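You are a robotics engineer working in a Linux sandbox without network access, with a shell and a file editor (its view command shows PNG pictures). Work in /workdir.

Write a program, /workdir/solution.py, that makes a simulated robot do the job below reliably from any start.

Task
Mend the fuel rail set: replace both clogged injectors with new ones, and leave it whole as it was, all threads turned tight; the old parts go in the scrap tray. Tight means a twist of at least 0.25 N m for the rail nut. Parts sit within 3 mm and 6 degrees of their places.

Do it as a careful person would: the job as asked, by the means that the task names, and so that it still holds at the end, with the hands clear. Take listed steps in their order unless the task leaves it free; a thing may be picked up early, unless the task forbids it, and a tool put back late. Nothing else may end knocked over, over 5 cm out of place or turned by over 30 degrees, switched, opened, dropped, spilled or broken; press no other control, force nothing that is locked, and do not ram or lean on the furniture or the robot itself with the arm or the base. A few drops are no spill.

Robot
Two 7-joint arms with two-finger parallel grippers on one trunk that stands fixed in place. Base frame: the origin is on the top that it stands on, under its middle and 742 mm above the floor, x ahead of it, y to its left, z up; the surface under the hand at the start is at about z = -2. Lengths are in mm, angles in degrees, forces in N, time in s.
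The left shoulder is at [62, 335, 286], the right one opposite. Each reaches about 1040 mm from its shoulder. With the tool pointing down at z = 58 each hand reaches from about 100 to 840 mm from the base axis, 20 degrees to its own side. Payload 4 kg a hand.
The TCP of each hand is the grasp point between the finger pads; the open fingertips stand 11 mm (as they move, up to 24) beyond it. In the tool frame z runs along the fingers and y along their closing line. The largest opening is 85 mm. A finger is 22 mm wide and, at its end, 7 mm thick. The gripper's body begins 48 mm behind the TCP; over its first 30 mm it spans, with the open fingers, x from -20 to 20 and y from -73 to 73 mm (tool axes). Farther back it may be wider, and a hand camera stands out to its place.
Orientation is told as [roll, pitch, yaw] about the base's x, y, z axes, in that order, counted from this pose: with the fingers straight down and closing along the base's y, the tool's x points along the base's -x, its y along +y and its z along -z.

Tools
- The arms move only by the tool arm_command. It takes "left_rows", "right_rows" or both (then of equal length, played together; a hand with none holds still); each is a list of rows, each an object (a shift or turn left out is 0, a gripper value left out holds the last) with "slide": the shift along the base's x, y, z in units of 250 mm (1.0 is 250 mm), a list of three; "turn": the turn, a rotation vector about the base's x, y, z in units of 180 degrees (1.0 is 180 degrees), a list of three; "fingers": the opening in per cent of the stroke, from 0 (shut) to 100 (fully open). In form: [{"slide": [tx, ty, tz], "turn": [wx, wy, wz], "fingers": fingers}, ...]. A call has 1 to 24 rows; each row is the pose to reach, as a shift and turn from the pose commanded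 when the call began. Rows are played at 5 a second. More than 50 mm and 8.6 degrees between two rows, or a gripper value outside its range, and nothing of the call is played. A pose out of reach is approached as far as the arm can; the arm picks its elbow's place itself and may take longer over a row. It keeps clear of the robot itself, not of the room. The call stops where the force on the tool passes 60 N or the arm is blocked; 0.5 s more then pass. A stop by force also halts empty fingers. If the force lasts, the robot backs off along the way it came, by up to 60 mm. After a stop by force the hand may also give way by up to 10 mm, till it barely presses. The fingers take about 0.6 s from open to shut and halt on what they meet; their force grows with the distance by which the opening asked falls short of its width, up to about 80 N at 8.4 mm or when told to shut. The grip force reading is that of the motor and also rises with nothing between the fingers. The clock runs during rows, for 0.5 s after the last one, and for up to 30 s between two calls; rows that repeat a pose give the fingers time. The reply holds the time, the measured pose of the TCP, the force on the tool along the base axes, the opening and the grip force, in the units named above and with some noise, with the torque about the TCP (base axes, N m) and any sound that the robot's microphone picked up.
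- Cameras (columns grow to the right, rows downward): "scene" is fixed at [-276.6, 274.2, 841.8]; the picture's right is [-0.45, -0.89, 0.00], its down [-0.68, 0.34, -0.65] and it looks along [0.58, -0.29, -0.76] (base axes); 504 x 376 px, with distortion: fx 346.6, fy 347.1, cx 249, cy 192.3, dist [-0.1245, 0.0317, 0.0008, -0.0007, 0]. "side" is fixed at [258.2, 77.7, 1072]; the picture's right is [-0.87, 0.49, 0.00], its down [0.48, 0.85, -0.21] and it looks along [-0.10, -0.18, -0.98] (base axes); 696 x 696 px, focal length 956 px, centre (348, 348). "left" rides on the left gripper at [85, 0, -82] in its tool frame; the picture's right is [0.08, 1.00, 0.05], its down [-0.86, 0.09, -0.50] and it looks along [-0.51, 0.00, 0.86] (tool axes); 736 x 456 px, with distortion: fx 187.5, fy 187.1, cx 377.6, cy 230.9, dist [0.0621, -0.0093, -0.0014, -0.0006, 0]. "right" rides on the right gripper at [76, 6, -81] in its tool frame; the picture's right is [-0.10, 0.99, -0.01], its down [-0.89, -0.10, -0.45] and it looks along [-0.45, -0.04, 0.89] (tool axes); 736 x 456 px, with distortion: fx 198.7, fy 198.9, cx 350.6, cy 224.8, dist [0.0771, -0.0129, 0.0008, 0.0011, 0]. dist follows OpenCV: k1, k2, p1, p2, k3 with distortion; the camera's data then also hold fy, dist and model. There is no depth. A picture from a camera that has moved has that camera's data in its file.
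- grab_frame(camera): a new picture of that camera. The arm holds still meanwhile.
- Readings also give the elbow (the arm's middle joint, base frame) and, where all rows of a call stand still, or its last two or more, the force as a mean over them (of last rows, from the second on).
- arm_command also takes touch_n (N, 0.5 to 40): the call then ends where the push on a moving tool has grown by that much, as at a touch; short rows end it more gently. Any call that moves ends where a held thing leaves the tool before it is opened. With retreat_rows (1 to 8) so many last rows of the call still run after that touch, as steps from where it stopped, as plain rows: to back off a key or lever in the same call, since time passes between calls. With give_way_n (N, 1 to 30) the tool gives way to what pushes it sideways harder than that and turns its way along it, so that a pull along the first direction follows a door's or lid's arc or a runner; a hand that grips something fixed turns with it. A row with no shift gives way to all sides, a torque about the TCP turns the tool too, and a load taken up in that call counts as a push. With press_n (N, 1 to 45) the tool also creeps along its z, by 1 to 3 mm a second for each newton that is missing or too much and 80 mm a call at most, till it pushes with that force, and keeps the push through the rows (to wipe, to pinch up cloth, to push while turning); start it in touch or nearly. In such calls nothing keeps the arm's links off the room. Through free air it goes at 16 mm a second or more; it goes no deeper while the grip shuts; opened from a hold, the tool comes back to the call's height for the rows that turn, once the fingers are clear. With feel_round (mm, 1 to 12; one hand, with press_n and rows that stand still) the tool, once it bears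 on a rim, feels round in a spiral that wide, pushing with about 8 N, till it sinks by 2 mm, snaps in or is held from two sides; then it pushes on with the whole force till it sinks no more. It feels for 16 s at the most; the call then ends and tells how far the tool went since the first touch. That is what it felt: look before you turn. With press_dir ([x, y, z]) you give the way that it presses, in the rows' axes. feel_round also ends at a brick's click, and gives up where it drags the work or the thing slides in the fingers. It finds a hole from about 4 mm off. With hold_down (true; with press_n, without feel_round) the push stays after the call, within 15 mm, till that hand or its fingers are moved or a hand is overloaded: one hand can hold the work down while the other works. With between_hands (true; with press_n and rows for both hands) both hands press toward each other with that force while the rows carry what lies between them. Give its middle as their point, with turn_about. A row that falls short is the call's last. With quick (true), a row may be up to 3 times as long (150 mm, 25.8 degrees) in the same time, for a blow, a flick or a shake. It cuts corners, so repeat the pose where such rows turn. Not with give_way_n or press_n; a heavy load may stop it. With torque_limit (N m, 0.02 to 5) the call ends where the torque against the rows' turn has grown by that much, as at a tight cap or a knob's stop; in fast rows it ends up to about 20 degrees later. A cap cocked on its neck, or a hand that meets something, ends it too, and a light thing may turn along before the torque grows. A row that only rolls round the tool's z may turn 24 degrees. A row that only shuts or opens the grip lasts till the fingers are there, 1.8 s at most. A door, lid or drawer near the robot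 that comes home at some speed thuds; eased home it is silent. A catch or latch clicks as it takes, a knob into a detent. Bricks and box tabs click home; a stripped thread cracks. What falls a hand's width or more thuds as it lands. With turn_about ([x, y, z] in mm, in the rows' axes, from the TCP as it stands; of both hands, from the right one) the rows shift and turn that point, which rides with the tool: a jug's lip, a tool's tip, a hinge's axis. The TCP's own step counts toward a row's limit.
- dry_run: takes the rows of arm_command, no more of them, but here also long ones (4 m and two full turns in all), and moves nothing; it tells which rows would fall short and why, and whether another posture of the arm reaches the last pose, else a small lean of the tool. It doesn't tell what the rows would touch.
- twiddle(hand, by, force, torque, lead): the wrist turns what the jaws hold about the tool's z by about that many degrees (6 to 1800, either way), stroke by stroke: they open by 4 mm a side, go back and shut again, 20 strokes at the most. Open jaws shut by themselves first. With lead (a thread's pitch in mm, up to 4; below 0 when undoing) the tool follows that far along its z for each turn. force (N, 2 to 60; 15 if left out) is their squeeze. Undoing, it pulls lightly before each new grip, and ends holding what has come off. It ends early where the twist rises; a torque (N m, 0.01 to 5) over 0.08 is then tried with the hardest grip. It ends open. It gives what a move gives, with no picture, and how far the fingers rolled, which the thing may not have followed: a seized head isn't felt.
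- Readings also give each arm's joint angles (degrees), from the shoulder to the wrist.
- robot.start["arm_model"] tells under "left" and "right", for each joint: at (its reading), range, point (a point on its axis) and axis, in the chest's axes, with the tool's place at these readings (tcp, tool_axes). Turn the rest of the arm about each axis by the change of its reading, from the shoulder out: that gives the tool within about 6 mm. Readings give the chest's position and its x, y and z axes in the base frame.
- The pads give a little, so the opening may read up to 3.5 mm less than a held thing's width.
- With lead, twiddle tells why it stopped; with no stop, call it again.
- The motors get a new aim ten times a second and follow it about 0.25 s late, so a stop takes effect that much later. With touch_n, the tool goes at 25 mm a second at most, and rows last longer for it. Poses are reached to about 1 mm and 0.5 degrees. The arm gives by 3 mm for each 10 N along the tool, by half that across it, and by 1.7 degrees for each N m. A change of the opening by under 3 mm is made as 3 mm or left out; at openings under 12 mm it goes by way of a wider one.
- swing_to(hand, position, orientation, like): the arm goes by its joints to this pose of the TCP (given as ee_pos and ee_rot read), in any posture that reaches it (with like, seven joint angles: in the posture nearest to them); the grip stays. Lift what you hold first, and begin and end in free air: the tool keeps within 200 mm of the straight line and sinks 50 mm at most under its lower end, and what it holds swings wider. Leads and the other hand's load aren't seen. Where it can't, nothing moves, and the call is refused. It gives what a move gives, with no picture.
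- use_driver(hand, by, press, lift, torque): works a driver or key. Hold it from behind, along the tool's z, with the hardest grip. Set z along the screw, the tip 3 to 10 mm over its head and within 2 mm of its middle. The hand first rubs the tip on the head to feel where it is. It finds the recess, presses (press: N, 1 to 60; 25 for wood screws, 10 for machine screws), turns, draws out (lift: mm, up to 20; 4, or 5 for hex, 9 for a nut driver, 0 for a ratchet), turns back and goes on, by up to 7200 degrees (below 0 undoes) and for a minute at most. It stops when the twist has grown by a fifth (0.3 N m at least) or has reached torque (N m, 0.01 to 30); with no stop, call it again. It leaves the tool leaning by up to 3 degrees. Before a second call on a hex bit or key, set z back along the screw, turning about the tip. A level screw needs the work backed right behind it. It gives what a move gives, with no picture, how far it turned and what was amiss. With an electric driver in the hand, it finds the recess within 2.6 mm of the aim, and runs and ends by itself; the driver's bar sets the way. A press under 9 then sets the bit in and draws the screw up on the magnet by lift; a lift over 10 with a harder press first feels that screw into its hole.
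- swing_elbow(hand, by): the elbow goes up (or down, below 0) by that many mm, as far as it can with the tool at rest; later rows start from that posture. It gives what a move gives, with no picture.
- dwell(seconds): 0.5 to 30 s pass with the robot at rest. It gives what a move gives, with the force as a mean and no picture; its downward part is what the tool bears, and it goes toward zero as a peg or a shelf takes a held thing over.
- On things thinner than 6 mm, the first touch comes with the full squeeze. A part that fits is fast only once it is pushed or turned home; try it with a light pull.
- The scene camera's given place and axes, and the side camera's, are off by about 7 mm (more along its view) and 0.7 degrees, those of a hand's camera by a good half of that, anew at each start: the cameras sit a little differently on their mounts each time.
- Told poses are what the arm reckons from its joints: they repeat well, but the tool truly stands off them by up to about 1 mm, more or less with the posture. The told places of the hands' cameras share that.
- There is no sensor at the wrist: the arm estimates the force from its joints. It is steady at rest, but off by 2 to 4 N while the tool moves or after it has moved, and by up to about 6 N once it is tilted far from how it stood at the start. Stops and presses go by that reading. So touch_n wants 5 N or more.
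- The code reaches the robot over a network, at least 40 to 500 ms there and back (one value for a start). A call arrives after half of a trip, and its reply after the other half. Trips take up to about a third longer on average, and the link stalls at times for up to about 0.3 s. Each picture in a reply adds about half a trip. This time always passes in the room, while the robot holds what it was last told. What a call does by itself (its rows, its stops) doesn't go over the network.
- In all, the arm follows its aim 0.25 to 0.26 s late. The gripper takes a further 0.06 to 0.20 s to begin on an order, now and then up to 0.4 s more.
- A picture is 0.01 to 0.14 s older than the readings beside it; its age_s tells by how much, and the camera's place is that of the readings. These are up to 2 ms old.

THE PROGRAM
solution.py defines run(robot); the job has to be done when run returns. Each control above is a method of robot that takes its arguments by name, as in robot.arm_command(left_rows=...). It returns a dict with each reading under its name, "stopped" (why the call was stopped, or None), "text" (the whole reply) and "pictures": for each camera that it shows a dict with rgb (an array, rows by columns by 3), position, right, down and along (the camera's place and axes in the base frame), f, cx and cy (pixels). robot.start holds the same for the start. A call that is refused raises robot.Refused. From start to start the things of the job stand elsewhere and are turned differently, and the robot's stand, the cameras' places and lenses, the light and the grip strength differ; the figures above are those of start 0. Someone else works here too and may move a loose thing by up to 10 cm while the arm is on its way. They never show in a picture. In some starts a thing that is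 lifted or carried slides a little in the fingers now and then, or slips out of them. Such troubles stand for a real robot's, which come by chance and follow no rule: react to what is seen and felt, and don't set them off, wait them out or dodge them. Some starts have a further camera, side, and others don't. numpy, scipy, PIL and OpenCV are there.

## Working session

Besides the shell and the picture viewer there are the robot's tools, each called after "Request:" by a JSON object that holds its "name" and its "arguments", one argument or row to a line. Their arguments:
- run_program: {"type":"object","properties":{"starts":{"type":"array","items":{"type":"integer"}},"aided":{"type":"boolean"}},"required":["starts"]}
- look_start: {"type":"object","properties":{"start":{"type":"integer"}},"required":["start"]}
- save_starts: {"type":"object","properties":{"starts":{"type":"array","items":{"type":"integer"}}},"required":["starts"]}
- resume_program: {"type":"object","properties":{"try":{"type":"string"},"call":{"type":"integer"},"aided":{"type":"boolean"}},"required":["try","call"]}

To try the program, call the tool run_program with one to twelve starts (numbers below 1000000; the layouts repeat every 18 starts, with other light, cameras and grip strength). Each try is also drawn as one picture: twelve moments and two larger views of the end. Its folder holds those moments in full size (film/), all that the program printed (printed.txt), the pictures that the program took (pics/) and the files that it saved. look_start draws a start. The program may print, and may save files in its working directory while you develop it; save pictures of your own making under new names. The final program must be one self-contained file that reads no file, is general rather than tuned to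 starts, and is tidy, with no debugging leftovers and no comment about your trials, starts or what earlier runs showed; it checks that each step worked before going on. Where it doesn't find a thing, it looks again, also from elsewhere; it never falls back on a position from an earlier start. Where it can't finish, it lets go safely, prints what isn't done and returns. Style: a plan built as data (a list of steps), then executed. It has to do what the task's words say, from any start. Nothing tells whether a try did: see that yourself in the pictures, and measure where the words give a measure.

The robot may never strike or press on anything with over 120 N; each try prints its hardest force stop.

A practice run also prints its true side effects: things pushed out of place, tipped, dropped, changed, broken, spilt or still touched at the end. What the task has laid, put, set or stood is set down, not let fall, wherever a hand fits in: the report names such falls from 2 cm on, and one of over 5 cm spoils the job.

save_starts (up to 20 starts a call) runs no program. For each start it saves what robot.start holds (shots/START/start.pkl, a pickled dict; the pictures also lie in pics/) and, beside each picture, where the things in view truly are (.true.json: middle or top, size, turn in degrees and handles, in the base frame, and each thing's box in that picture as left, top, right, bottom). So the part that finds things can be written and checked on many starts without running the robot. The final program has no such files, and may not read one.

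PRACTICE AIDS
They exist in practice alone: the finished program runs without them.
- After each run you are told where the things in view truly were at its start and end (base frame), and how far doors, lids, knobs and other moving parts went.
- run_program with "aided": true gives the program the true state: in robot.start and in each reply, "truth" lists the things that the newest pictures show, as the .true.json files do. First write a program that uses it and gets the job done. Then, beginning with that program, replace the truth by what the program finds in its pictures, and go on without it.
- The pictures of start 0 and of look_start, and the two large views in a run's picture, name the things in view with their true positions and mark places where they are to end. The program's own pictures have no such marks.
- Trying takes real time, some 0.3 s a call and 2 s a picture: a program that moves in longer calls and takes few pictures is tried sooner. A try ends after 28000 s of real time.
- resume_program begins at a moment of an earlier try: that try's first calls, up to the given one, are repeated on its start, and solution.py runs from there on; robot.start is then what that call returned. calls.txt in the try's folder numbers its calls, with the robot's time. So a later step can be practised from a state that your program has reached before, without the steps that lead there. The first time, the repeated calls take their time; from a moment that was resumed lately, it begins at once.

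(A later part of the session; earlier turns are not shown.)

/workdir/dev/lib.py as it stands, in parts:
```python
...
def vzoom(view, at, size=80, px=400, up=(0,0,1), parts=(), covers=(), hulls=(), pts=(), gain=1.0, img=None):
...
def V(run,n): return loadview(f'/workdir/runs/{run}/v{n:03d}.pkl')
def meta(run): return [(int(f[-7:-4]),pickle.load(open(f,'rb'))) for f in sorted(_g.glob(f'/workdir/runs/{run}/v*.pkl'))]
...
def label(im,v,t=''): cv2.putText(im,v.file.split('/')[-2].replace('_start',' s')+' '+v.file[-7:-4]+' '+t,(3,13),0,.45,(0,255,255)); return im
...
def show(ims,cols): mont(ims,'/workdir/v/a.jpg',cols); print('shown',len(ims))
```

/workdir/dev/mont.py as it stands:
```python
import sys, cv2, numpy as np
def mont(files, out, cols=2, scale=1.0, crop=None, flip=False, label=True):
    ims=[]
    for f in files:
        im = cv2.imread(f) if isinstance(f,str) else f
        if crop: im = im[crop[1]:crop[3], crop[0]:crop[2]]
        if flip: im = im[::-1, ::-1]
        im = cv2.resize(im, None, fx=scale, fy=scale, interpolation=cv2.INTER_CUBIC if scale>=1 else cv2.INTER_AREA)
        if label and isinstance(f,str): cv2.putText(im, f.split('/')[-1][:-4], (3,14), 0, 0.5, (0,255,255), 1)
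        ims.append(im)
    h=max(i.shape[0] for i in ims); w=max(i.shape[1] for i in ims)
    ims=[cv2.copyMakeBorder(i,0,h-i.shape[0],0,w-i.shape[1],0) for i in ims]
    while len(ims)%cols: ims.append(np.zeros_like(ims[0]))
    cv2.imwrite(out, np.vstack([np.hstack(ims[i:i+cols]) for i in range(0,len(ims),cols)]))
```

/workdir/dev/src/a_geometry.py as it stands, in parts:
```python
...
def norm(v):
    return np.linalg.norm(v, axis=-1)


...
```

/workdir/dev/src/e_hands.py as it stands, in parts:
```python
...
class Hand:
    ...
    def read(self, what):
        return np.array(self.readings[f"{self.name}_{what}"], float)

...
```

```bash
cd /workdir/dev && cat src/g_bench.py; cat dbg.py lib.py
```

```text
# ---------------------------------------------------------------- the bench

def find_set(views):
    """The manifold's frame and the scale of the set, from the mounted rail; None if it isn't seen."""
    rough = blue_streak(views, RAIL_HEIGHT + 20, 250)
    if rough is None:
        return None
    pose = rough[0] if rough[0].axes[0, 1] > 0 else rough[0].turned(Z * 180)

    def rail(x):
        return pose.nudged((*x[:3], 0, 0, x[3])) @ upright(-22 * x[4] * Z)

    def shape(x):
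        nuts = [rail(x)(np.array([stud, 0, 32]) * x[4]) for stud in STUDS]
        return rail_outlines(rail(x), x[4], [nut + NUT * x[4] for nut in nuts])[:1] + [
            outline for nut in nuts for outline in nut_outlines(upright(nut), x[4])]

    fits = []
    for start in ((0, 0, 0, 0, scale) for scale in (0.92, 0.97, 1.02, 1.07)):
        x, shares = align(views, lambda x: shape(x + start), (8, 5, 8, 2, 0.04))
        fits.append((shares[0] + shares[1:].mean(), x + start))
    x = max(fits, key=lambda fit: fit[0])[1]
    return rail(x) @ upright(-RAIL_HEIGHT * x[4] * Z), x[4]


def find_tray(views, table):
    """The scrap tray's pose and its half sides and height; None if it isn't seen."""
    chart, rim = (Chart(*WORK_AREA, table + height, 2.5) for height in (0, TRAY_HEIGHT))
    red = np.minimum(*(level.votes(views, lambda view: view.mask("red")) for level in (chart, rim)))
    for pose, size in map(rectangle, chart.patches(red > 0.55, 6000, 40000)):
        if size[0] < 1.5 * size[1]:
            start = np.array([0, 0, 0, size[0] / 2 + 1, size[1] / 2 + 1, TRAY_HEIGHT])

            def tray(x):
                return pose.nudged((x[0], x[1], 0, 0, 0, x[2]))

            def shape(x):
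                return [("red", [tray(x)(box((-x[3], x[3]), (-x[4], x[4]), (0, x[5])))], [])]

            x = start + align(views, lambda x: shape(x + start), (8, 8, 5, 8, 8, 3), (8, 6, 4, 3, 3))[0]
            return tray(x), x[3:]
    return None


def find_holder(views, frame, scale):
    """The parts of the spares holder, a black plate with two pale sockets beside the manifold, if it is seen."""
    places = frame(box(np.r_[-360:-190:3, 190:360:3], np.arange(-90, 90, 3), (0,)))
    plate = np.vstack([box((-19, 19), np.linspace(-54, 54, 6), (4,)), box((-8, 8), (-54, 54), (4,))])
    sockets = np.vstack([lathe((21, 10.5), sides=6) + (0, y, 0) for y in (-32, 32)])
    around = np.vstack([box((-29, 29), np.linspace(-54, 54, 4), (0,)), box((-12, 12), (-64, 64), (0,))])
    contrasts = contrast(views, places, np.vstack([sockets, around]) * scale @ frame.axes.T, plate * scale @ frame.axes.T)
    if contrasts.max() < 0.35:
        return []

    def holder(x):
        return Pose(places[contrasts.argmax()] + (*x, 0), frame.axes).place(HOLDER, scale)

    def shape(x):
        plate, *sockets = holder(x)
        return [("dark", [plate], sockets), ("light", sockets, [])]

    return holder(align(views, shape, (3, 3), (3, 2.5, 2))[0])


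def find_leaflet(views, frame):
    """The space that the leaflet takes up behind the manifold, from print that two views both show.

    If too little of it is matched, that is all the space in which it may stand.
    """
    sheet = frame @ Pose(180 * Y, turn(X * (90 - LEAFLET_LEAN)))
    grid = sheet(Chart((-450, 450), (0, 340), 0, 1.0).points)
    sift, features, points = cv2.SIFT_create(contrastThreshold=0.02), [], []
    for view in views:
        pixels = view.project(grid)
        clear = cv2.erode(np.uint8(sample(view.clear, pixels) > 0.99), np.ones((9, 9)))
        spots, descriptors = sift.detectAndCompute(np.uint8(sample(view.tint("light"), pixels).clip(0, 255)), clear)
        if len(spots) > 2:
            rays = unit([grid[round(spot.pt[1]), round(spot.pt[0])] - view.camera.at for spot in spots])
            features.append((view.camera.at, rays, descriptors))
    for (eye, rays, descriptors), (other_eye, other_rays, others) in itertools.combinations(features, 2):
        for best, second in cv2.BFMatcher().knnMatch(descriptors, others, k=2):
            a, b = rays[best.queryIdx], other_rays[best.trainIdx]
            if best.distance < 0.8 * second.distance and angle_between(a, b) > 8:
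                along, other_along, miss = np.linalg.solve(np.column_stack([a, -b, unit(np.cross(a, b))]), other_eye - eye)
                if abs(miss) < 6 and min(along, other_along) > 0:
                    points.append(eye + along * a)
    points = np.array([point for point in points if 15 < frame.local(point)[2] < 320]).reshape(-1, 3)
    best = np.zeros((0, 3))
    for yaw, foot in itertools.product(range(-24, 25), range(100, 320, 3)):
        stand = frame @ upright(foot * Y, yaw)
        local = stand.local(points)
        on_sheet = local[abs(local[:, 1] - local[:, 2] * np.tan(np.radians(LEAFLET_LEAN))) < 6]
        if len(on_sheet) > len(best):
            best, pose = on_sheet, stand
    if len(best) < 25:
        return (frame @ upright(125 * Y))(LEAFLET * (400, 1, 1))
    left, right = np.percentile(best[:, 0], (0.5, 99.5))
    half = max((right - left) / 2 + 35, LEAFLET_WIDTH - (right - left) / 2)
    return (pose @ upright((left + right) / 2 * X))(LEAFLET * (half, 1, 1))


def plain_table(views, chart):
    """Which points of a chart the views show as bare table: even, and of the colour that most of it has."""
    def plain(view):
        logs = np.log(cv2.GaussianBlur(view.rgb, (0, 0), 1.5) + 10)
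        hues = logs - logs.mean(2, keepdims=True)
        pixels = view.project(chart.points[view.shows(chart.points)]).astype(int)
        usual = np.median(hues[pixels[:, 1], pixels[:, 0]], axis=0) if len(pixels) else ORIGIN
        even = cv2.morphologyEx(logs.mean(2), cv2.MORPH_GRADIENT, np.ones((5, 5))) < 0.15
        return (even & (norm(hues - usual) < 0.08)) & view.clear

    return chart.votes(views, plain) > 0.6


def green_places(views, table):
    """Places on the table where the views agree that something green lies or stands, the likeliest first."""
    places = []
    for height in (10, 38):
        chart = Chart(*WORK_AREA, table + height, 2.5)
        votes = chart.votes(views, lambda view: view.mask("green"))
        places += [(len(patch) * level, patch.mean(0)) for level in (0.3, 0.6) for patch in chart.patches(votes > level, 100, 2500)]
    chosen = []
    for _, place in sorted(places, key=lambda place: -place[0]):
        if all(norm((place - other)[:2]) > 28 for other in chosen):
            chosen.append(place)
    return chosen


def find_spares(views, table, scale):
    """The loose new injectors, the likeliest first."""
    spares = []
    for place in green_places(views, table)[:5]:
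        patch = place + box((-8, 0, 8), (-8, 0, 8), (0,))
        showing = [view for view in views if sample(view.mask("green"), view.project(patch)).mean() > 0.15]
        spare = Injector(upright(place), scale, mounted=False)
        spare.pose, match = spare.find(showing, place, 30, table)
        if match > FAINT_MATCH and all(norm(spare.middle() - other.middle()) > 18 for other in spares):
            spares.append(spare)
    return spares


class Bench:
    """What is known about the table and the things on it."""

    def __init__(self, views):
        found = find_set(views)
        if found is None:
            raise Trouble("the fuel rail is not in view")
        self.frame, self.scale = found
        self.rail = Rail(self.spot(0, RAIL_HEIGHT), self.scale)
        self.nuts = [Nut(self.spot(x, NUT_HEIGHT), self.scale) for x in STUDS]
        self.studs = [nut.pose.at for nut in self.nuts]
        self.seated = [Injector(self.spot(x, SEAT_HEIGHT), self.scale) for x in SEATS]
        self.leaflet = find_leaflet(views, self.frame)
        views = [view.without([self.leaflet] + self.rail.parts()) for view in views]
        self.clogged_seats = self.find_clogged(views)
        for seat in self.clogged_seats:
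            self.seated[seat].tint = "brown"
        views = [view.without(part for injector in self.seated for part in injector.parts()) for view in views]
        self.tray, self.tray_size = find_tray(views, self.table) or (None, None)
        self.spares = find_spares(views, self.table, self.scale)[:2]
        if self.tray is None or len(self.spares) < 2:
            raise Trouble("the scrap tray or a new injector is not in view")
        views = [view.without(self.frame.place(MANIFOLD, self.scale)) for view in views]
        self.holder = find_holder(views, self.frame, self.scale)
        self.chart = Chart((60, 700), (-620, 620), self.table, 5)
        self.bare = plain_table(views, self.chart) & (abs(self.frame.local(self.chart.points)[..., :2]) < (550, 380)).all(2)
        self.things = [self.rail, *self.nuts, *self.seated, *self.spares]

    def find_clogged(self, views):
        """The two seats whose injectors are not green."""
        greens = np.array([injector.overlap(views) for injector in self.seated])
        order = np.argsort(greens)
        if greens[order[2]] < 0.15 + greens[order[1]]:
            raise Trouble("the clogged injectors cannot be told from the good ones")
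        return sorted(order[:2])

    @property
    def table(self):
        return self.frame.at[2]

    def spot(self, x, height):
        return self.frame @ upright(np.array([x, 0, height]) * self.scale)

    def fit_to_studs(self):
        """Takes the manifold's frame from where the studs were seen to come through the rail's ears."""
        first, second = self.studs
        self.scale = norm(second - first) / (STUDS[1] - STUDS[0])
        self.frame = upright((first + second) / 2 - NUT_HEIGHT * self.scale * Z, heading(second - first))
        self.rail.pose = self.spot(0, RAIL_HEIGHT)
        for injector, x in zip(self.seated, SEATS):
            injector.pose = injector.home = self.spot(x, SEAT_HEIGHT)
        for thing in self.things:
            thing.scale = self.scale

    def tray_parts(self):
        a, b, height = self.tray_size
        walls = [wall * (sign, sign, 1) for sign in (-1, 1)
                 for wall in (box((a - 6, a), (-b, b), (0, height)), box((-a, a), (b - 6, b), (0, height)))]
        return self.tray.place(walls)

    def is_in_tray(self, thing):
        return (abs(self.tray.local(thing.middle())) < self.tray_size - 8)[:2].all()

    def parts(self, leave_out):
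        """All that stands on the table."""
        return (self.frame.place(MANIFOLD, self.scale) + [self.leaflet] + self.tray_parts() + self.holder
                + [part for thing in self.things if thing not in leave_out and not thing.lost for part in thing.parts()])

    def lookalikes(self, thing):
        """The parts that could be taken for a thing."""
        others = [other for other in self.things if other.name == thing.name and other is not thing]
        return [part for other in others for part in other.parts()] + self.holder[1:] * (thing in self.nuts)

    def free_room(self, leave_out):
        """A function that tells how far points are from anything that is not bare table."""
        def cells(points):
            return ((points - self.chart.points[0, 0]) / self.chart.step)[..., 1::-1]

        free = np.pad(np.uint8(self.bare)[1:-1, 1:-1], 1)
        for part in self.parts(leave_out) + STAND_PARTS:
            paint(free, cells(part), 0)
        room = cv2.distanceTransform(free, cv2.DIST_L2, 5) * self.chart.step
        return lambda points: sample(room, cells(points))

# ---- dev instrumentation
import builtins as _b, pickle as _p, time as _t, sys as _s
np.set_printoptions(precision=2, suppress=True, linewidth=220)
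_log = open('log.txt', 'w'); _S = dict(t=0, n=0, calls=0, truth=None)
def log(*a): _b.print('%6.1f #%d' % (_S['t'], _S['calls']), *a, file=_log, flush=True)
def print(*a): log('PRINT', *a); _b.print(*a)
def _who(k=2):
    f = _s._getframe(k); names = []
    while f and len(names) < 3:
        if not f.f_code.co_name.startswith(('_', '<')) and f.f_code.co_name not in ('command',): names.append(f.f_code.co_name)
        f = f.f_back
    return '<'.join(names)
class _Spy:
    def __init__(s, r): s.r = r; s.start = r.start; s.Refused = r.Refused; _S['truth'] = r.start.get('truth')
    def __getattr__(s, n):
        def _f(**k):
            r = getattr(s.r, n)(**k); _S['calls'] += 1; _S['t'] = r.get('t', _S['t'])
            if n == 'grab_frame': _S['truth'] = r.get('truth'); return r
            if n == 'dry_run':
                if 'every row' not in r['text']: log('   dry', _who(), r['text'][:200].replace('\n', ' | '))
                return r
            for h in ('left', 'right'):
                if h + '_rows' in k or k.get('hand') == h:
                    extra = [l[:110] for l in r['text'].split('\n') if not l.startswith(('left_', 'right_', 'chest', 't:', 'left joints', 'right joints'))]
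                    log('  ', h[0].upper(), _who(), np.array(r[h + '_ee_pos']), np.array(r[h + '_ee_rot']), 'g', r[h + '_finger_gap'], 'F', np.round(r[h + '_contact_force']).astype(int), 'T', r[h + '_wrist_torque'][2], 'q', np.round(r[h + '_joint angles']).astype(int), *extra)
            return r
        return _f
_view = Hand.view
def _pp(P): return P and (P.at, P.axes)
def _saving_view(self, picture):
    v = _view(self, picture); _S['n'] += 1; w = _S.get('w')
    d = dict(picture); d['rgb'] = cv2.imencode('.png', np.asarray(picture['rgb']))[1]
    _p.dump(dict(pic=d, hand=self.name, gap=self.gap, mount=_pp(self.mount), corr=_pp(self.correction), who=_who(), tag=_S.get('tag'), truth=_S['truth'], call=_S['calls'],
                 held={h.name: (h.held.name, _pp(h.grip)) for h in (w.hands if w else []) if h.held}, bench=w and w.bench and (_pp(w.bench.frame), w.bench.scale, [(t.name, _pp(t.pose)) for t in w.bench.things]), lost=w and w.bench and [t.lost for t in w.bench.things],
                 readings={k: x for k, x in self.readings.items() if k.startswith(('left_', 'right_'))}), open('v%03d.pkl' % _S['n'], 'wb'))
    log('   view', _S['n'], self.name, _who())
    return v
Hand.view = _saving_view
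def _cmp(thing, pose):
    if pose is None: return 'NONE'
    kind = thing.name.split()[-1]
    c = pose(np.array({'nut': (0, 0, 7.5), 'rail': (0, 0, 23), 'injector': (0, -5, 32)}[kind]) * thing.scale)
    T = [t for t in _S['truth'] or [] if t['name'].endswith(kind)]
    out = '%s yaw %.1f tilt %.1f' % (c.round(1), heading(pose.axes[:, 0]), angle_between(pose.axes[:, 2], Z))
    if T: t = min(T, key=lambda t: norm(c - t['centre'])); out += ' | err %s yaw %s tilt %s' % ((c - t['centre']).round(1), t['yaw'], t['tilt'])
    return out
def _watch(cls, name):
    f = getattr(cls, name)
    def _g(self, *a, **k):
        t = _t.process_time(); _S['deep'] = _S.get('deep', 0) + 1
        try: r = f(self, *a, **k)
        finally: _S['deep'] -= 1
        if _S['deep']: return r
        if name == 'fit_in_hand':
            h = _s._getframe(1).f_locals.get('taker') or _s._getframe(1).f_locals.get('self')
            log('SEE', self.name, name, _cmp(self, h.pose @ r), 'grip', r.at.round(1), 'chg', *[x.round(1) for x in a[1].way_to(r)], 'cpu %.1f' % (_t.process_time() - t))
        else: log('SEE', self.name, name, 'match %.2f' % r[1], _cmp(self, r[0]), 'cpu %.1f' % (_t.process_time() - t))
        return r
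    setattr(cls, name, _g)
for _c in Thing.__subclasses__(): _watch(_c, 'find'); _watch(_c, 'fit'); _watch(_c, 'fit_in_hand')
def _step(title, f):
    def _g(w, *a):
        _S['w'] = w; _S['tag'] = title; log('STEP', title); return f(w, *a)
    return _g
_las = look_at_seat
def look_at_seat(w, inj):
    _las(w, inj); log('SEE seat', _cmp(inj, inj.pose), 'home yaw %.1f' % heading(inj.home.axes[:, 0]))
_run = run
def run(robot):
    PLAN[:] = [(t, _step(t, f), *a) for t, f, *a in PLAN]
    try: _run(_Spy(robot))
    except Exception:
        import traceback; log('CRASH', traceback.format_exc()); _b.print('CRASH', traceback.format_exc()[-400:])
import glob as _g
for _f in sorted(_g.glob('/workdir/dev/src/[a-y]*.py')): exec(compile(open(_f).read(),_f,'exec'))
np.set_printoptions(precision=2,suppress=True,linewidth=200)
from mont import mont
def vzoom(view, at, size=80, px=400, up=(0,0,1), parts=(), covers=(), hulls=(), pts=(), gain=1.0, img=None):
    at=np.asarray(at,float); eye=view.camera.at; v=at-eye; D=norm(v); v=v/D
    r=unit(np.cross(v,up)); d=np.cross(v,r); g=(np.arange(px)-px/2+.5)/px*size
    uv=view.project(at+g[None,:,None]*r+g[:,None,None]*d).astype(np.float32)
    src=np.clip(view.rgb[...,::-1]*gain,0,255).astype(np.uint8) if img is None else img
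    im=cv2.remap(src,uv[...,0],uv[...,1],cv2.INTER_CUBIC)
    def pp(P):
        c=(np.asarray(P,float)-eye)@np.array([r,d,v]).T; return c[:,:2]/np.maximum(c[:,2:],1)*D/size*px+px/2-.5
    if len(parts):
        w,n=outline(view,parts,covers)
        for p in pp(w@np.vstack(parts)): cv2.circle(im,tuple((p*16).astype(int)),12,(0,0,255),-1,cv2.LINE_AA,4)
    for h in hulls: cv2.polylines(im,[cv2.convexHull((pp(h)*16).astype(np.int32))],True,(0,255,255),1,cv2.LINE_AA,4)
    if len(pts):
        for p in pp(pts): cv2.circle(im,tuple((p*16).astype(int)),24,(255,0,255),-1,cv2.LINE_AA,4)
    return im
def fixed(p): return View(p,camera_of(p))
import pickle
def loadview(f, corr=None):
    d=pickle.load(open(f,'rb')); p=dict(d['pic']); p['rgb']=cv2.imdecode(p['rgb'],1)
    v=View(p,camera_of(p)@(corr or Pose(*d['corr']))); v.mount=Pose(*d['mount']); v.tool=camera_of(p)@v.mount.inverse(); v=v.without([v.tool(x) for x in gripper_parts(d['gap'])])
    v.d=d; v.pic=p; v.tag=d['tag']; v.hand=d['hand']; v.gap=d['gap']; v.file=f
    return v
def views(run): return [loadview(f) for f in sorted(_g.glob(f'/workdir/runs/{run}/v*.pkl'))]
def rtruth(run): return pickle.load(open(f'/workdir/runs/{run}/truth.pkl','rb'))
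def vortho(v,z=0,x=(-150,750),y=(-800,800),mm=3,img=None):
    P=np.stack(np.broadcast_arrays(np.arange(x[1],x[0],-mm)[:,None],np.arange(y[1],y[0],-mm)[None],z),-1).astype(float); uv=v.project(P).astype(np.float32)
    src=np.clip(v.rgb[...,::-1]*v.clear[...,None],0,255).astype(np.uint8) if img is None else img
    return cv2.remap(src,uv[...,0],uv[...,1],cv2.INTER_LINEAR)
def bgr(v): return np.clip(v.rgb[...,::-1],0,255).astype(np.uint8)
SURV=['015_start2']+['016_start%d'%i for i in (0,3,7,9,13,16)]

def armparts(v):
    out=[]
    for n in ('left','right'):
        h=Hand.__new__(Hand); h.name=n; h.side=1 if n=='left' else -1; h.shoulder=SHOULDER*(1,h.side,1); h.readings=v.d['readings']; h.held=None
        out+=h.parts() if n!=v.hand else h.arm_parts()
    return out
def survey(r,tags=('start','rest','inner','front')): return [v.without(armparts(v)+STAND_PARTS) for v in views(r) if v.tag in tags]
def tfix(r):
    T=rtruth(r); N=sorted([np.array(t['centre']) for t in T if t['name']=='rail nut'],key=lambda p:-p[1]); s=norm((N[1]-N[0])[:2])/316
    rail=[t for t in T if t['name']=='fuel rail'][0]
    return upright([*((N[0]+N[1])/2)[:2],rail['centre'][2]-123*s],heading(N[1]-N[0])),s
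def seatedparts(F,s): return [p for x in SEATS for p in (F@upright(np.array([x,0,SEAT_HEIGHT])*s)).place(INJECTOR_BODY,s)]
def flat(v,P,a,b,ra,rb,s,k=8,step=5,gain=1.3):
    A=np.arange(ra[0]*k,ra[1]*k)/k; B=np.arange(rb[1]*k,rb[0]*k,-1)/k
    uv=v.project(P(s*(A[None,:,None]*np.array(a)+B[:,None,None]*np.array(b)))).astype(np.float32)
    im=cv2.remap(np.clip(v.rgb[...,::-1]*gain,0,255).astype(np.uint8),uv[...,0],uv[...,1],cv2.INTER_CUBIC); g=im.copy()
    for i,x in enumerate(A):
        if x%step==0: cv2.line(g,(i,0),(i,len(B)),(0,255,255),1)
    for i,x in enumerate(B):
        if x%step==0: cv2.line(g,(0,i),(len(A),i),(0,255,255),1)
    im=cv2.addWeighted(im,.85,g,.15,0)
    for i,x in enumerate(A):
        if x%(2*step)==0: cv2.putText(im,str(int(x)),(i+1,10),0,.35,(0,0,255))
    for i,x in enumerate(B):
        if x%(2*step)==0: cv2.putText(im,str(int(x)),(1,i-1),0,.35,(0,0,255))
    return im
def V(run,n): return loadview(f'/workdir/runs/{run}/v{n:03d}.pkl')
def meta(run): return [(int(f[-7:-4]),pickle.load(open(f,'rb'))) for f in sorted(_g.glob(f'/workdir/runs/{run}/v*.pkl'))]
def runs(p): return [f.split('/')[-1] for f in sorted(_g.glob(f'/workdir/runs/{p}_start*'))]
def sel(p,who='',tag=''): return [V(r,n) for r in runs(p) for n,d in meta(r) if who in d['who'] and tag in (d['tag'] or '')]
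def held(v): return v.tool@Pose(*v.d['held'][v.hand][1])
def scale(v): return v.d['bench'][1]
def frame(v): return Pose(*v.d['bench'][0])
def label(im,v,t=''): cv2.putText(im,v.file.split('/')[-2].replace('_start',' s')+' '+v.file[-7:-4]+' '+t,(3,13),0,.45,(0,255,255)); return im
def near(v,p,kind=''): return min((t for t in v.d['truth'] if 'centre' in t and kind in t['name']),key=lambda t:norm(p-t['centre']),default=None)
def show(ims,cols): mont(ims,'/workdir/v/a.jpg',cols); print('shown',len(ims))
```

```bash
cd /workdir/dev && for r in 54 58 59 61 63; do echo == $r; grep -E "STEP|PRINT|DROP|CRASH|SEE nut find" /workdir/runs/024_start$r/log.txt | sed 's/  */ /g; s/cpu.*//' | cut -c1-150 | tail -32; done
```

```text
== 54
1658.8 #827 SEE nut find match 0.58 [ 245.2 -149.5 32.2] yaw 0.0 tilt 0.0 | err [-249.8 124.5 27.2] yaw 87.0 tilt 0 
1680.8 #837 SEE nut find match 0.42 [ 224.1 -150.7 9. ] yaw -21.2 tilt 90.0 | err [-270.9 123.3 4. ] yaw 87.0 tilt 0 
1708.3 #848 SEE nut find match 0.50 [229.9 -58. 6.6] yaw -168.3 tilt 90.0 | err [-265.1 216. 1.6] yaw 87.0 tilt 0 
1717.5 #854 SEE nut find match 0.47 [ 303.4 -284.1 13.7] yaw -84.8 tilt 90.0 | err [-191.6 -10.1 8.7] yaw 87.0 tilt 0 
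1727.2 #860 SEE nut find match 0.53 [ 303. -282.1 5.5] yaw 0.0 tilt 0.0 | err [-192. -8.1 0.5] yaw 87.0 tilt 0 
1737.3 #866 SEE nut find match 0.54 [ 339.8 -209.9 97.9] yaw -180.0 tilt 180.0 | err [-155.2 64.1 92.9] yaw 87.0 tilt 0 
1749.9 #873 SEE nut find match 0.56 [ 271.5 -275.7 84.3] yaw -180.0 tilt 180.0 | err [-223.5 -1.7 79.3] yaw 87.0 tilt 0 
1758.4 #879 SEE nut find match 0.58 [ 243.1 -190.1 5.2] yaw 102.2 tilt 90.0 | err [-251.9 83.9 0.2] yaw 87.0 tilt 0 
1771.3 #885 SEE nut find match 0.51 [ 305.9 -287.3 12.2] yaw -74.5 tilt 90.0 | err [-189.1 -13.3 7.2] yaw 87.0 tilt 0 
1784.7 #892 SEE nut find match 0.57 [ 268.5 -313.3 13.9] yaw -152.1 tilt 90.0 | err [-226.5 -39.3 8.9] yaw 87.0 tilt 0 
1804.5 #901 SEE nut find match 0.44 [ 281.7 -288.5 7.9] yaw -180.0 tilt 180.0 | err [-213.3 -14.5 2.9] yaw 87.0 tilt 0 
1813.0 #907 SEE nut find match 0.49 [ 283.7 -276.4 11.3] yaw 77.8 tilt 90.0 | err [-211.3 -2.4 6.3] yaw 87.0 tilt 0 
1813.0 #907 PRINT Trouble in the step 'screw the first rail nut on tight': the nut is nowhere to be seen.
1817.1 #909 STEP screw the first rail nut on tight
1839.6 #918 SEE nut find match 0.52 [298.5 312.4 160. ] yaw -0.0 tilt 0.0 | err [-141.5 -175.6 150. ] yaw -58.0 tilt 90 
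1848.7 #924 SEE nut find match 0.58 [184.5 247.6 10.2] yaw -3.2 tilt 90.0 | err [-255.5 -240.4 0.2] yaw -58.0 tilt 90 
1867.1 #933 SEE nut find match 0.65 [188.2 244.5 14.2] yaw -16.1 tilt 90.0 | err [-251.8 -243.5 4.2] yaw -58.0 tilt 90 
1881.0 #942 PRINT Trouble in the step 'screw the first rail nut on tight': the fingers did not shut on the nut.
1884.1 #944 STEP screw the first rail nut on tight
1899.7 #954 SEE nut find match 0.73 [190.8 235.2 9.8] yaw -171.5 tilt 90.0 | err [-249.2 -252.8 -0.2] yaw -58.0 tilt 90 
1912.9 #962 PRINT Trouble in the step 'screw the first rail nut on tight': the fingers did not shut on the nut.
1916.0 #964 STEP screw the first rail nut on tight
1935.9 #974 SEE nut find match 0.65 [184.5 248.8 5.8] yaw -174.4 tilt 90.0 | err [-255.5 -239.2 -4.2] yaw -58.0 tilt 90 
1950.0 #981 PRINT Trouble in the step 'screw the first rail nut on tight': the fingers did not shut on the nut.
1953.1 #983 STEP screw the first rail nut on tight
1973.9 #992 SEE nut find match 0.58 [186.2 240.6 6. ] yaw 166.5 tilt 90.0 | err [-253.8 -247.4 -4. ] yaw -58.0 tilt 90 
1996.6 #1002 PRINT Trouble in the step 'screw the first rail nut on tight': the fingers did not shut on the nut.
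2000.2 #1004 STEP screw the first rail nut on tight
2018.3 #1014 SEE nut find match 0.58 [192.1 230.6 12.9] yaw 157.9 tilt 90.0 | err [-247.9 -257.4 2.9] yaw -58.0 tilt 90 
2044.5 #1026 PRINT Trouble in the step 'screw the first rail nut on tight': the fingers did not shut on the nut.
2048.1 #1028 STEP bring the hands clear
2057.7 #1032 PRINT Not done: screw the first rail nut on tight; screw the second rail nut on tight.
== 58
 0.0 #0 STEP find the set, the tray and the new injectors
 81.5 #32 STEP take off the first rail nut
 109.7 #42 SEE nut find match 0.94 [193.6 209.1 127.4] yaw 0.0 tilt 0.0 | err [ 0.6 0.1 -0.6] yaw -80.0 tilt 0 
 270.4 #110 DROP nut
 275.7 #111 PRINT Trouble in the step 'take off the first rail nut': the nut slipped out of the right hand.
 280.0 #113 STEP take off the first rail nut
 305.6 #124 SEE nut find match 0.84 [296.5 -62.3 5.9] yaw 180.0 tilt 180.0 | err [-1.5 -2.3 -0.1] yaw -162.0 tilt 180 
 332.1 #134 SEE nut find match 0.96 [298.3 -60.2 2. ] yaw 0.0 tilt 0.0 | err [ 0.3 -0.2 -4. ] yaw -162.0 tilt 180 
 332.1 #134 PRINT Trouble in the step 'take off the first rail nut': there is no pose with room enough.
 336.7 #136 STEP take off the first rail nut
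 346.6 #142 SEE nut find match 0.94 [298. -60. 1.7] yaw 0.0 tilt 0.0 | err [-0. -0. -4.3] yaw -162.0 tilt 180 
 346.6 #142 PRINT Trouble in the step 'take off the first rail nut': there is no pose with room enough.
 351.3 #144 STEP take off the first rail nut
 380.5 #156 SEE nut find match 0.70 [298.4 -60.6 -5. ] yaw 0.0 tilt 0.0 | err [ 0.4 -0.6 -11. ] yaw -162.0 tilt 180 
 380.5 #156 PRINT Trouble in the step 'take off the first rail nut': there is no pose with room enough.
 385.5 #158 STEP take off the first rail nut
 411.9 #169 SEE nut find match 0.96 [298.1 -60.1 1.9] yaw -0.0 tilt 0.0 | err [ 0.1 -0.1 -4.1] yaw -162.0 tilt 180 
 411.9 #169 PRINT Trouble in the step 'take off the first rail nut': there is no pose with room enough.
 416.7 #171 STEP take off the first rail nut
 444.7 #182 SEE nut find match 0.72 [298.4 -60.4 0.4] yaw 180.0 tilt 180.0 | err [ 0.4 -0.4 -5.6] yaw -162.0 tilt 180 
 444.7 #182 PRINT Trouble in the step 'take off the first rail nut': there is no pose with room enough.
 449.8 #184 STEP take off the first rail nut
 472.0 #193 SEE nut find match 0.94 [297.9 -59.7 2.9] yaw 0.0 tilt 0.0 | err [-0.1 0.3 -3.1] yaw -162.0 tilt 180 
 472.0 #193 PRINT Trouble in the step 'take off the first rail nut': there is no pose with room enough.
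 476.8 #195 STEP take off the first rail nut
 488.4 #202 SEE nut find match 0.96 [298. -60.2 0.9] yaw 0.0 tilt 0.0 | err [ 0. -0.2 -5.1] yaw -162.0 tilt 180 
 488.4 #202 PRINT Trouble in the step 'take off the first rail nut': there is no pose with room enough.
 493.1 #204 STEP bring the hands clear
 498.4 #206 PRINT Not done: take off the first rail nut; take off the second rail nut; take off the rail; scrap the first clogged injector; scrap the 
== 59
 252.3 #96 PRINT Trouble in the step 'take off the first rail nut': the nut slipped out of the left hand.
 255.6 #98 STEP take off the first rail nut
 269.8 #106 SEE nut find match 1.00 [455.3 375. -0.8] yaw 0.0 tilt 0.0 | err [ 0.3 -0. -3.8] yaw 95.0 tilt 0 
 284.7 #113 SEE nut find match 1.00 [454.6 375.3 2.4] yaw 0.0 tilt 0.0 | err [-0.4 0.3 -0.6] yaw 95.0 tilt 0 
 317.1 #130 STEP take off the second rail nut
 338.9 #141 SEE nut find match 0.89 [284.6 -53.7 126.4] yaw 0.0 tilt 0.0 | err [ 0.6 -0.7 -0.6] yaw -80.0 tilt 0 
 458.4 #188 DROP nut
 462.5 #189 PRINT Trouble in the step 'take off the second rail nut': the nut slipped out of the right hand.
 465.9 #191 STEP take off the second rail nut
 491.0 #202 SEE nut find match 0.93 [113.1 252. -3.9] yaw -0.0 tilt 0.0 | err [-0.9 1. -6.9] yaw 144.0 tilt 180 
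 501.8 #208 SEE nut find match 0.61 [112.9 251.2 0.8] yaw -180.0 tilt 180.0 | err [-1.1 0.2 -2.2] yaw 144.0 tilt 180 
 517.7 #215 PRINT Trouble in the step 'take off the second rail nut': the nut is no longer where it was.
 521.5 #217 STEP take off the second rail nut
 539.3 #226 SEE nut find match 0.68 [114.4 250.3 1.7] yaw -0.0 tilt 0.0 | err [ 0.4 -0.7 -1.3] yaw 144.0 tilt 180 
 547.1 #231 PRINT Trouble in the step 'take off the second rail nut': the nut is no longer where it was.
 550.9 #233 STEP take off the second rail nut
 564.3 #241 SEE nut find match 0.79 [108.3 247.5 14.5] yaw -0.0 tilt 0.0 | err [-5.7 -3.5 11.5] yaw 144.0 tilt 180 
 585.9 #249 PRINT Trouble in the step 'take off the second rail nut': the nut is no longer where it was.
 590.0 #251 STEP take off the second rail nut
 607.6 #260 SEE nut find match 0.75 [114.9 250.3 1.9] yaw -0.0 tilt 0.0 | err [ 0.9 -0.7 -1.1] yaw 144.0 tilt 180 
 623.3 #267 PRINT Trouble in the step 'take off the second rail nut': the nut is no longer where it was.
 627.1 #269 STEP take off the second rail nut
 646.9 #278 SEE nut find match 0.92 [114.6 250.9 1.9] yaw 0.0 tilt 0.0 | err [ 0.6 -0.1 -1.1] yaw 144.0 tilt 180 
 656.4 #283 PRINT Trouble in the step 'take off the second rail nut': the nut is no longer where it was.
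 660.2 #285 STEP take off the second rail nut
 670.7 #292 SEE nut find match 0.74 [109. 245.1 13.1] yaw -0.0 tilt 0.0 | err [-5. -5.9 10.1] yaw 144.0 tilt 180 
 692.4 #300 PRINT Trouble in the step 'take off the second rail nut': the nut is no longer where it was.
 697.3 #302 STEP take off the second rail nut
 723.8 #314 SEE nut find match 0.87 [108.5 247.9 15. ] yaw 180.0 tilt 180.0 | err [-5.5 -3.1 12. ] yaw 144.0 tilt 180 
 758.7 #328 PRINT Trouble in the step 'take off the second rail nut': the fingers did not shut on the nut.
 762.4 #330 STEP bring the hands clear
 776.7 #335 PRINT Not done: take off the second rail nut; take off the rail; scrap the first clogged injector; scrap the second clogged injector; fit 
== 61
 0.0 #0 STEP find the set, the tray and the new injectors
 69.1 #29 STEP take off the first rail nut
 97.8 #40 SEE nut find match 0.91 [233.8 185.7 123.1] yaw -0.0 tilt 0.0 | err [-0.2 -0.3 -0.9] yaw -78.0 tilt 0 
 257.4 #100 DROP nut
 261.1 #101 PRINT Trouble in the step 'take off the first rail nut': the nut slipped out of the left hand.
 264.2 #103 STEP take off the first rail nut
 277.7 #111 SEE nut find match 0.73 [288.5 223. -4. ] yaw -0.0 tilt 0.0 | err [-1.5 -1. -5. ] yaw -103.0 tilt 180 
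 290.9 #118 SEE nut find match 0.74 [288.8 223.9 -3.6] yaw -0.0 tilt 0.0 | err [-1.2 -0.1 -4.6] yaw -103.0 tilt 180 
 329.4 #137 PRINT Trouble in the step 'take off the first rail nut': the nut did not come down on the table.
 331.4 #138 STEP take off the first rail nut
 343.6 #143 PRINT Trouble in the step 'take off the first rail nut': the nut did not come down on the table.
 345.6 #144 STEP take off the first rail nut
 353.2 #148 PRINT Trouble in the step 'take off the first rail nut': the nut did not come down on the table.
 355.1 #149 STEP take off the first rail nut
 364.0 #153 PRINT Trouble in the step 'take off the first rail nut': the nut did not come down on the table.
 365.9 #154 STEP take off the first rail nut
 373.5 #158 PRINT Trouble in the step 'take off the first rail nut': the nut did not come down on the table.
 375.4 #159 STEP take off the first rail nut
 383.7 #163 PRINT Trouble in the step 'take off the first rail nut': the nut did not come down on the table.
 385.6 #164 STEP take off the first rail nut
 393.2 #168 PRINT Trouble in the step 'take off the first rail nut': the nut did not come down on the table.
 395.1 #169 STEP bring the hands clear
 396.4 #171 DROP nut
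 399.2 #172 PRINT Trouble in the step 'bring the hands clear': the nut slipped out of the right hand.
 402.8 #174 STEP bring the hands clear
 411.6 #177 PRINT Not done: take off the first rail nut; take off the second rail nut; take off the rail; scrap the first clogged injector; scrap the 
== 63
 441.4 #198 SEE nut find match 0.82 [ 495.3 -350.5 3.8] yaw 87.1 tilt 90.0 | err [-0.7 0.5 -0.2] yaw -4.0 tilt 90 
 478.7 #220 SEE nut find match 0.74 [ 494.7 -372.2 -1.9] yaw 86.1 tilt 90.0 | err [-0.3 3.8 -5.9] yaw -4.0 tilt 90 
 497.6 #229 PRINT Trouble in the step 'take off the first rail nut': there is no pose with room enough.
 499.7 #230 STEP take off the first rail nut
 499.7 #230 PRINT Trouble in the step 'take off the first rail nut': there is no pose with room enough.
 501.8 #231 STEP take off the first rail nut
 501.8 #231 PRINT Trouble in the step 'take off the first rail nut': there is no pose with room enough.
 503.7 #232 STEP take off the first rail nut
 503.7 #232 PRINT Trouble in the step 'take off the first rail nut': there is no pose with room enough.
 505.8 #233 STEP take off the first rail nut
 505.8 #233 PRINT Trouble in the step 'take off the first rail nut': there is no pose with room enough.
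 508.0 #234 STEP take off the first rail nut
 508.0 #234 PRINT Trouble in the step 'take off the first rail nut': there is no pose with room enough.
 510.1 #235 STEP take off the first rail nut
 510.1 #235 PRINT Trouble in the step 'take off the first rail nut': there is no pose with room enough.
 512.2 #236 STEP bring the hands clear
 512.2 #236 PRINT Trouble in the step 'bring the hands clear': there is no pose with room enough.
 514.3 #237 STEP bring the hands clear
 514.3 #237 PRINT Trouble in the step 'bring the hands clear': there is no pose with room enough.
 516.4 #238 STEP bring the hands clear
 516.4 #238 PRINT Trouble in the step 'bring the hands clear': there is no pose with room enough.
 518.5 #239 STEP bring the hands clear
 518.5 #239 PRINT Trouble in the step 'bring the hands clear': there is no pose with room enough.
 520.5 #240 STEP bring the hands clear
 520.5 #240 PRINT Trouble in the step 'bring the hands clear': there is no pose with room enough.
 522.6 #241 STEP bring the hands clear
 522.6 #241 PRINT Trouble in the step 'bring the hands clear': there is no pose with room enough.
 524.7 #242 STEP bring the hands clear
 524.7 #242 PRINT Trouble in the step 'bring the hands clear': there is no pose with room enough.
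 526.7 #243 STEP bring the hands clear
 526.7 #243 PRINT Trouble in the step 'bring the hands clear': there is no pose with room enough.
 528.8 #244 PRINT Not done: take off the first rail nut; take off the second rail nut; take off the rail; scrap the first clogged injector; scrap the 
```

```bash
cd /workdir/runs && ls -d 01[7-9]* 02[0-3]* | wc -l; for r in 01[7-9]* 02[0-3]*; do grep -H -E "PRINT.*slipped" $r/log.txt | sed 's/  */ /g' | cut -c1-170; done; echo; for r in 54 55 56 57 60 62 63; do echo == $r; grep -E "PRINT|DROP|CRASH" 024_start$r/log.txt | sed 's/  */ /g; s/Trouble in the step//' | cut -c1-130 | uniq -f2 | head -18; done
```

```text
47
017_start2/log.txt: 161.9 #80 PRINT Trouble in the step 'take off the first rail nut': the nut slipped out of the left hand.
018_start10/log.txt: 322.7 #163 PRINT Trouble in the step 'take off the second rail nut': the nut slipped out of the right hand.
018_start12/log.txt:1107.4 #527 PRINT Trouble in the step 'put the rail back': the rail slipped out of the right hand.
021_start36/log.txt: 606.5 #289 PRINT Trouble in the step 'fit the first new injector': the injector slipped out of the left hand.
021_start47/log.txt: 222.9 #106 PRINT Trouble in the step 'take off the first rail nut': the nut slipped out of the left hand.
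021_start47/log.txt: 520.7 #277 PRINT Trouble in the step 'scrap the second clogged injector': the injector slipped out of the right hand.
021_start47/log.txt: 607.2 #320 PRINT Trouble in the step 'fit the first new injector': the injector slipped out of the right hand.
021_start47/log.txt: 707.9 #376 PRINT Trouble in the step 'fit the first new injector': the injector slipped out of the right hand.
021_start47/log.txt: 976.7 #538 PRINT Trouble in the step 'put the rail back': the rail slipped out of the right hand.
023_start44/log.txt: 916.1 #535 PRINT Trouble in the step 'screw the first rail nut on tight': the nut slipped out of the left hand.
023_start47/log.txt: 638.7 #316 PRINT Trouble in the step 'fit the second new injector': the injector slipped out of the right hand.

== 54
 459.4 #198 DROP injector
 464.3 #199 PRINT  'scrap the first clogged injector': the injector slipped out of the left hand.
 539.6 #236 DROP injector
 542.7 #237 PRINT  'scrap the second clogged injector': the injector slipped out of the right hand.
 811.5 #372 DROP injector
 817.2 #373 PRINT  'fit the second new injector': the injector slipped out of the right hand.
 992.5 #466 DROP rail
 995.7 #467 PRINT  'put the rail back': the rail slipped out of the right hand.
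1097.0 #530 DROP nut
1099.9 #531 PRINT  'screw the first rail nut on tight': the nut slipped out of the left hand.
1414.8 #705 PRINT  'screw the first rail nut on tight': the nut is nowhere to be seen.
1881.0 #942 PRINT  'screw the first rail nut on tight': the fingers did not shut on the nut.
2057.7 #1032 PRINT Not done: screw the first rail nut on tight; screw the second rail nut on tight.
== 55
 574.1 #238 DROP injector
 580.2 #239 PRINT  'scrap the first clogged injector': the injector slipped out of the right hand.
 881.5 #384 DROP injector
 886.3 #385 PRINT  'fit the second new injector': the injector slipped out of the left hand.
1742.0 #747 PRINT The fuel rail set is mended.
== 56
 188.1 #82 DROP nut
 189.9 #83 PRINT  'take off the first rail nut': the nut slipped out of the left hand.
 461.1 #220 DROP injector
 466.6 #221 PRINT  'scrap the first clogged injector': the injector slipped out of the left hand.
 670.4 #337 DROP injector
 676.4 #338 PRINT  'fit the second new injector': the injector slipped out of the left hand.
 832.0 #430 PRINT  'put the rail back': the rail slipped out of the left hand.
 873.2 #458 DROP rail
 876.9 #459 PRINT  'put the rail back': the rail slipped out of the left hand.
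 970.0 #521 PRINT  'screw the first rail nut on tight': the nut slipped out of the left hand.
1450.6 #746 PRINT The fuel rail set is mended.
== 57
 366.9 #156 DROP nut
 372.3 #157 PRINT  'take off the second rail nut': the nut slipped out of the right hand.
 530.0 #252 DROP injector
 535.8 #253 PRINT  'scrap the second clogged injector': the injector slipped out of the left hand.
 725.1 #362 DROP injector
 727.6 #363 PRINT  'fit the second new injector': the injector slipped out of the right hand.
1212.5 #620 DROP nut
1215.5 #621 PRINT  'screw the second rail nut on tight': the nut slipped out of the right hand.
1446.2 #734 PRINT The fuel rail set is mended.
== 60
 317.0 #138 DROP nut
 320.9 #139 PRINT  'take off the second rail nut': the nut slipped out of the right hand.
 475.7 #234 DROP injector
 480.2 #235 PRINT  'scrap the second clogged injector': the injector slipped out of the left hand.
 805.3 #420 DROP nut
 809.3 #421 PRINT  'screw the first rail nut on tight': the nut slipped out of the left hand.
1301.9 #656 PRINT The fuel rail set is mended.
== 62
 430.2 #166 DROP nut
 433.6 #167 PRINT  'take off the second rail nut': the nut slipped out of the right hand.
 604.0 #258 DROP injector
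 609.4 #259 PRINT  'scrap the second clogged injector': the injector slipped out of the right hand.
 893.7 #398 DROP injector
 897.5 #399 PRINT  'fit the second new injector': the injector slipped out of the right hand.
1185.8 #550 DROP nut
1189.7 #551 PRINT  'screw the first rail nut on tight': the nut slipped out of the left hand.
1907.9 #822 PRINT The fuel rail set is mended.
== 63
 259.1 #100 DROP nut
 262.6 #101 PRINT  'take off the first rail nut': the nut slipped out of the right hand.
 497.6 #229 PRINT  'take off the first rail nut': there is no pose with room enough.
 512.2 #236 PRINT  'bring the hands clear': there is no pose with room enough.
 528.8 #244 PRINT Not done: take off the first rail nut; take off the second rail nut; take off the rail; scrap the first clogged 
```

```bash
cd /workdir/dev && cat t15.py; cat > /tmp/a.py <<'E'
exec(open('/workdir/dev/lib.py').read())
ims=[]
for r in ['024_start58','024_start59','024_start61','024_start63']:
    k=0
    for n,d in meta(r):
        if ('look_at' in d['who'] and 'locate' in d['who'] or 'pick_up' in d['who']) and d['truth']:
            v=V(r,n)
            T=[t for t in d['truth'] if t['name']=='rail nut' and t['centre'][2]<60 and (t['tilt']>45)]
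            if not T: continue
            t=min(T,key=lambda t:norm(v.camera.at-t['centre']))
            D=norm(v.camera.at-t['centre'])
            if D>330: continue
            k+=1
            if k>6: break
            ims.append(label(vzoom(v,t['centre'],70,230),v,'%d %d'%(t['tilt'],D)))
show(ims,6)
E
python3 /tmp/a.py
```

```text
from lib import *
import sys
def boss(views,P,s):
    o=[]
    for v in views:
        L=np.log(v.tint('light')+10); a=np.arange(32)
        prof=np.array([sample(L,v.project(P(lathe((z,r),sides=32)*s))) for z,r in ((0,6.5),(0,7.5),(0,8.7),(1.7,8.7),(3.5,9.2),(3.5,10.3))])
        o.append(np.ptp(prof,axis=0).mean())
    return np.array(o)
for r in sys.argv[1:]:
    M=meta(r)
    for (n,d),(m,e) in zip(M,M[1:]):
        if 'screw' in (d['tag'] or '') and d['who'].endswith('look_at') and e['who'].endswith('look_at'):
            vs=[V(r,n),V(r,m)]; s=scale(vs[0])
            for t in e['truth']:
                c=np.array(t.get('centre',(0,0,99)))
                if 'nut' in t['name'] and c[2]<30 and max(norm(v.camera.at-c) for v in vs)<270 and all(v.shows(c[None]).all() for v in vs) and any(u.get('centre')==t['centre'] for u in d['truth']):
                    nut=Nut(None,s); o=[]
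                    for A,f in ((np.eye(3),(1,)),(DOWN,(-1,))):
                        P=nut.fit(vs,nut.centred(c,A))[0]
                        x,sh=align(vs,lambda x:nut_outlines(P.moved(x),s,f),(2,2,2),(2.5,)); o+=[sh,(nut.middle(P)-c).round(1)]
                    print(r,n,t['tilt'],*o,boss(vs,P,s))Traceback (most recent call last):
  File "/tmp/a.py", line 1, in <module>
    exec(open('/workdir/dev/lib.py').read())
    ~~~~^^^^^^^^^^^^^^^^^^^^^^^^^^^^^^^^^^^^
  File "<string>", line 4, in <module>
ModuleNotFoundError: No module named 'mont'
```

View /workdir/v/a.jpg

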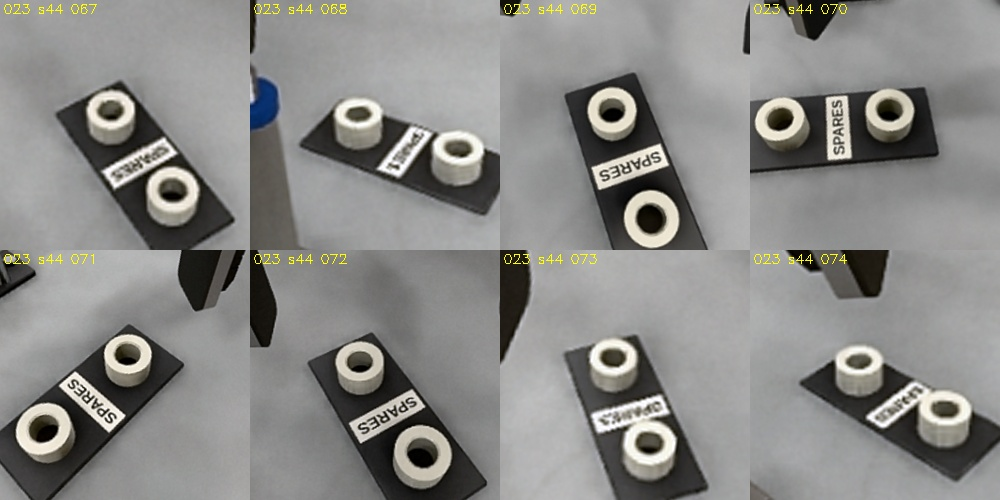

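```bash
cd /workdir/dev && PYTHONPATH=. python3 /tmp/a.py
```

```text
Traceback (most recent call last):
  File "/tmp/a.py", line 1, in <module>
    exec(open('/workdir/dev/lib.py').read())
    ~~~~^^^^^^^^^^^^^^^^^^^^^^^^^^^^^^^^^^^^
  File "<string>", line 2, in <module>
  File "/workdir/dev/src/a_geometry.py", line 11, in <module>
    import cv2
ModuleNotFoundError: No module named 'cv2'
```

View /workdir/v/a.jpg

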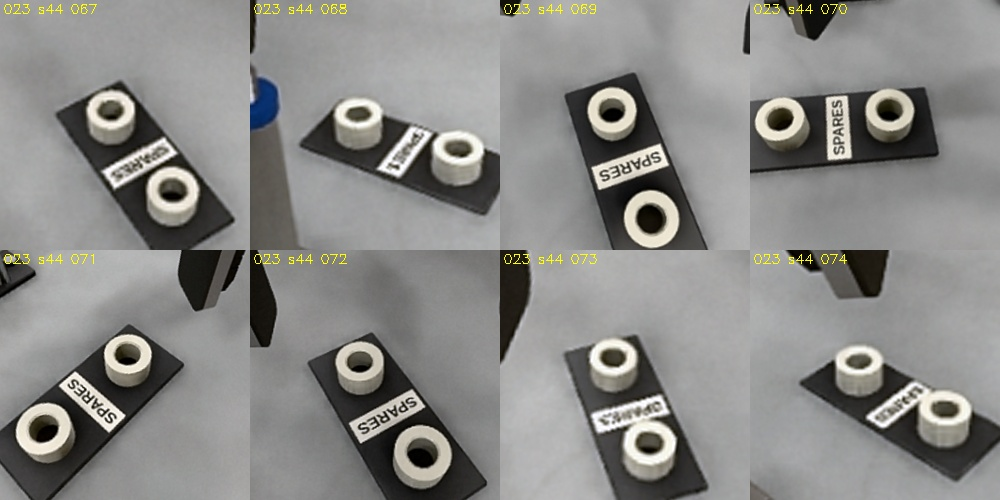

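```bash
cd /workdir/dev && sed 's/^exec(open.*/from lib import */' /tmp/a.py > t17.py && python3 t17.py
```

```text
shown 12
```

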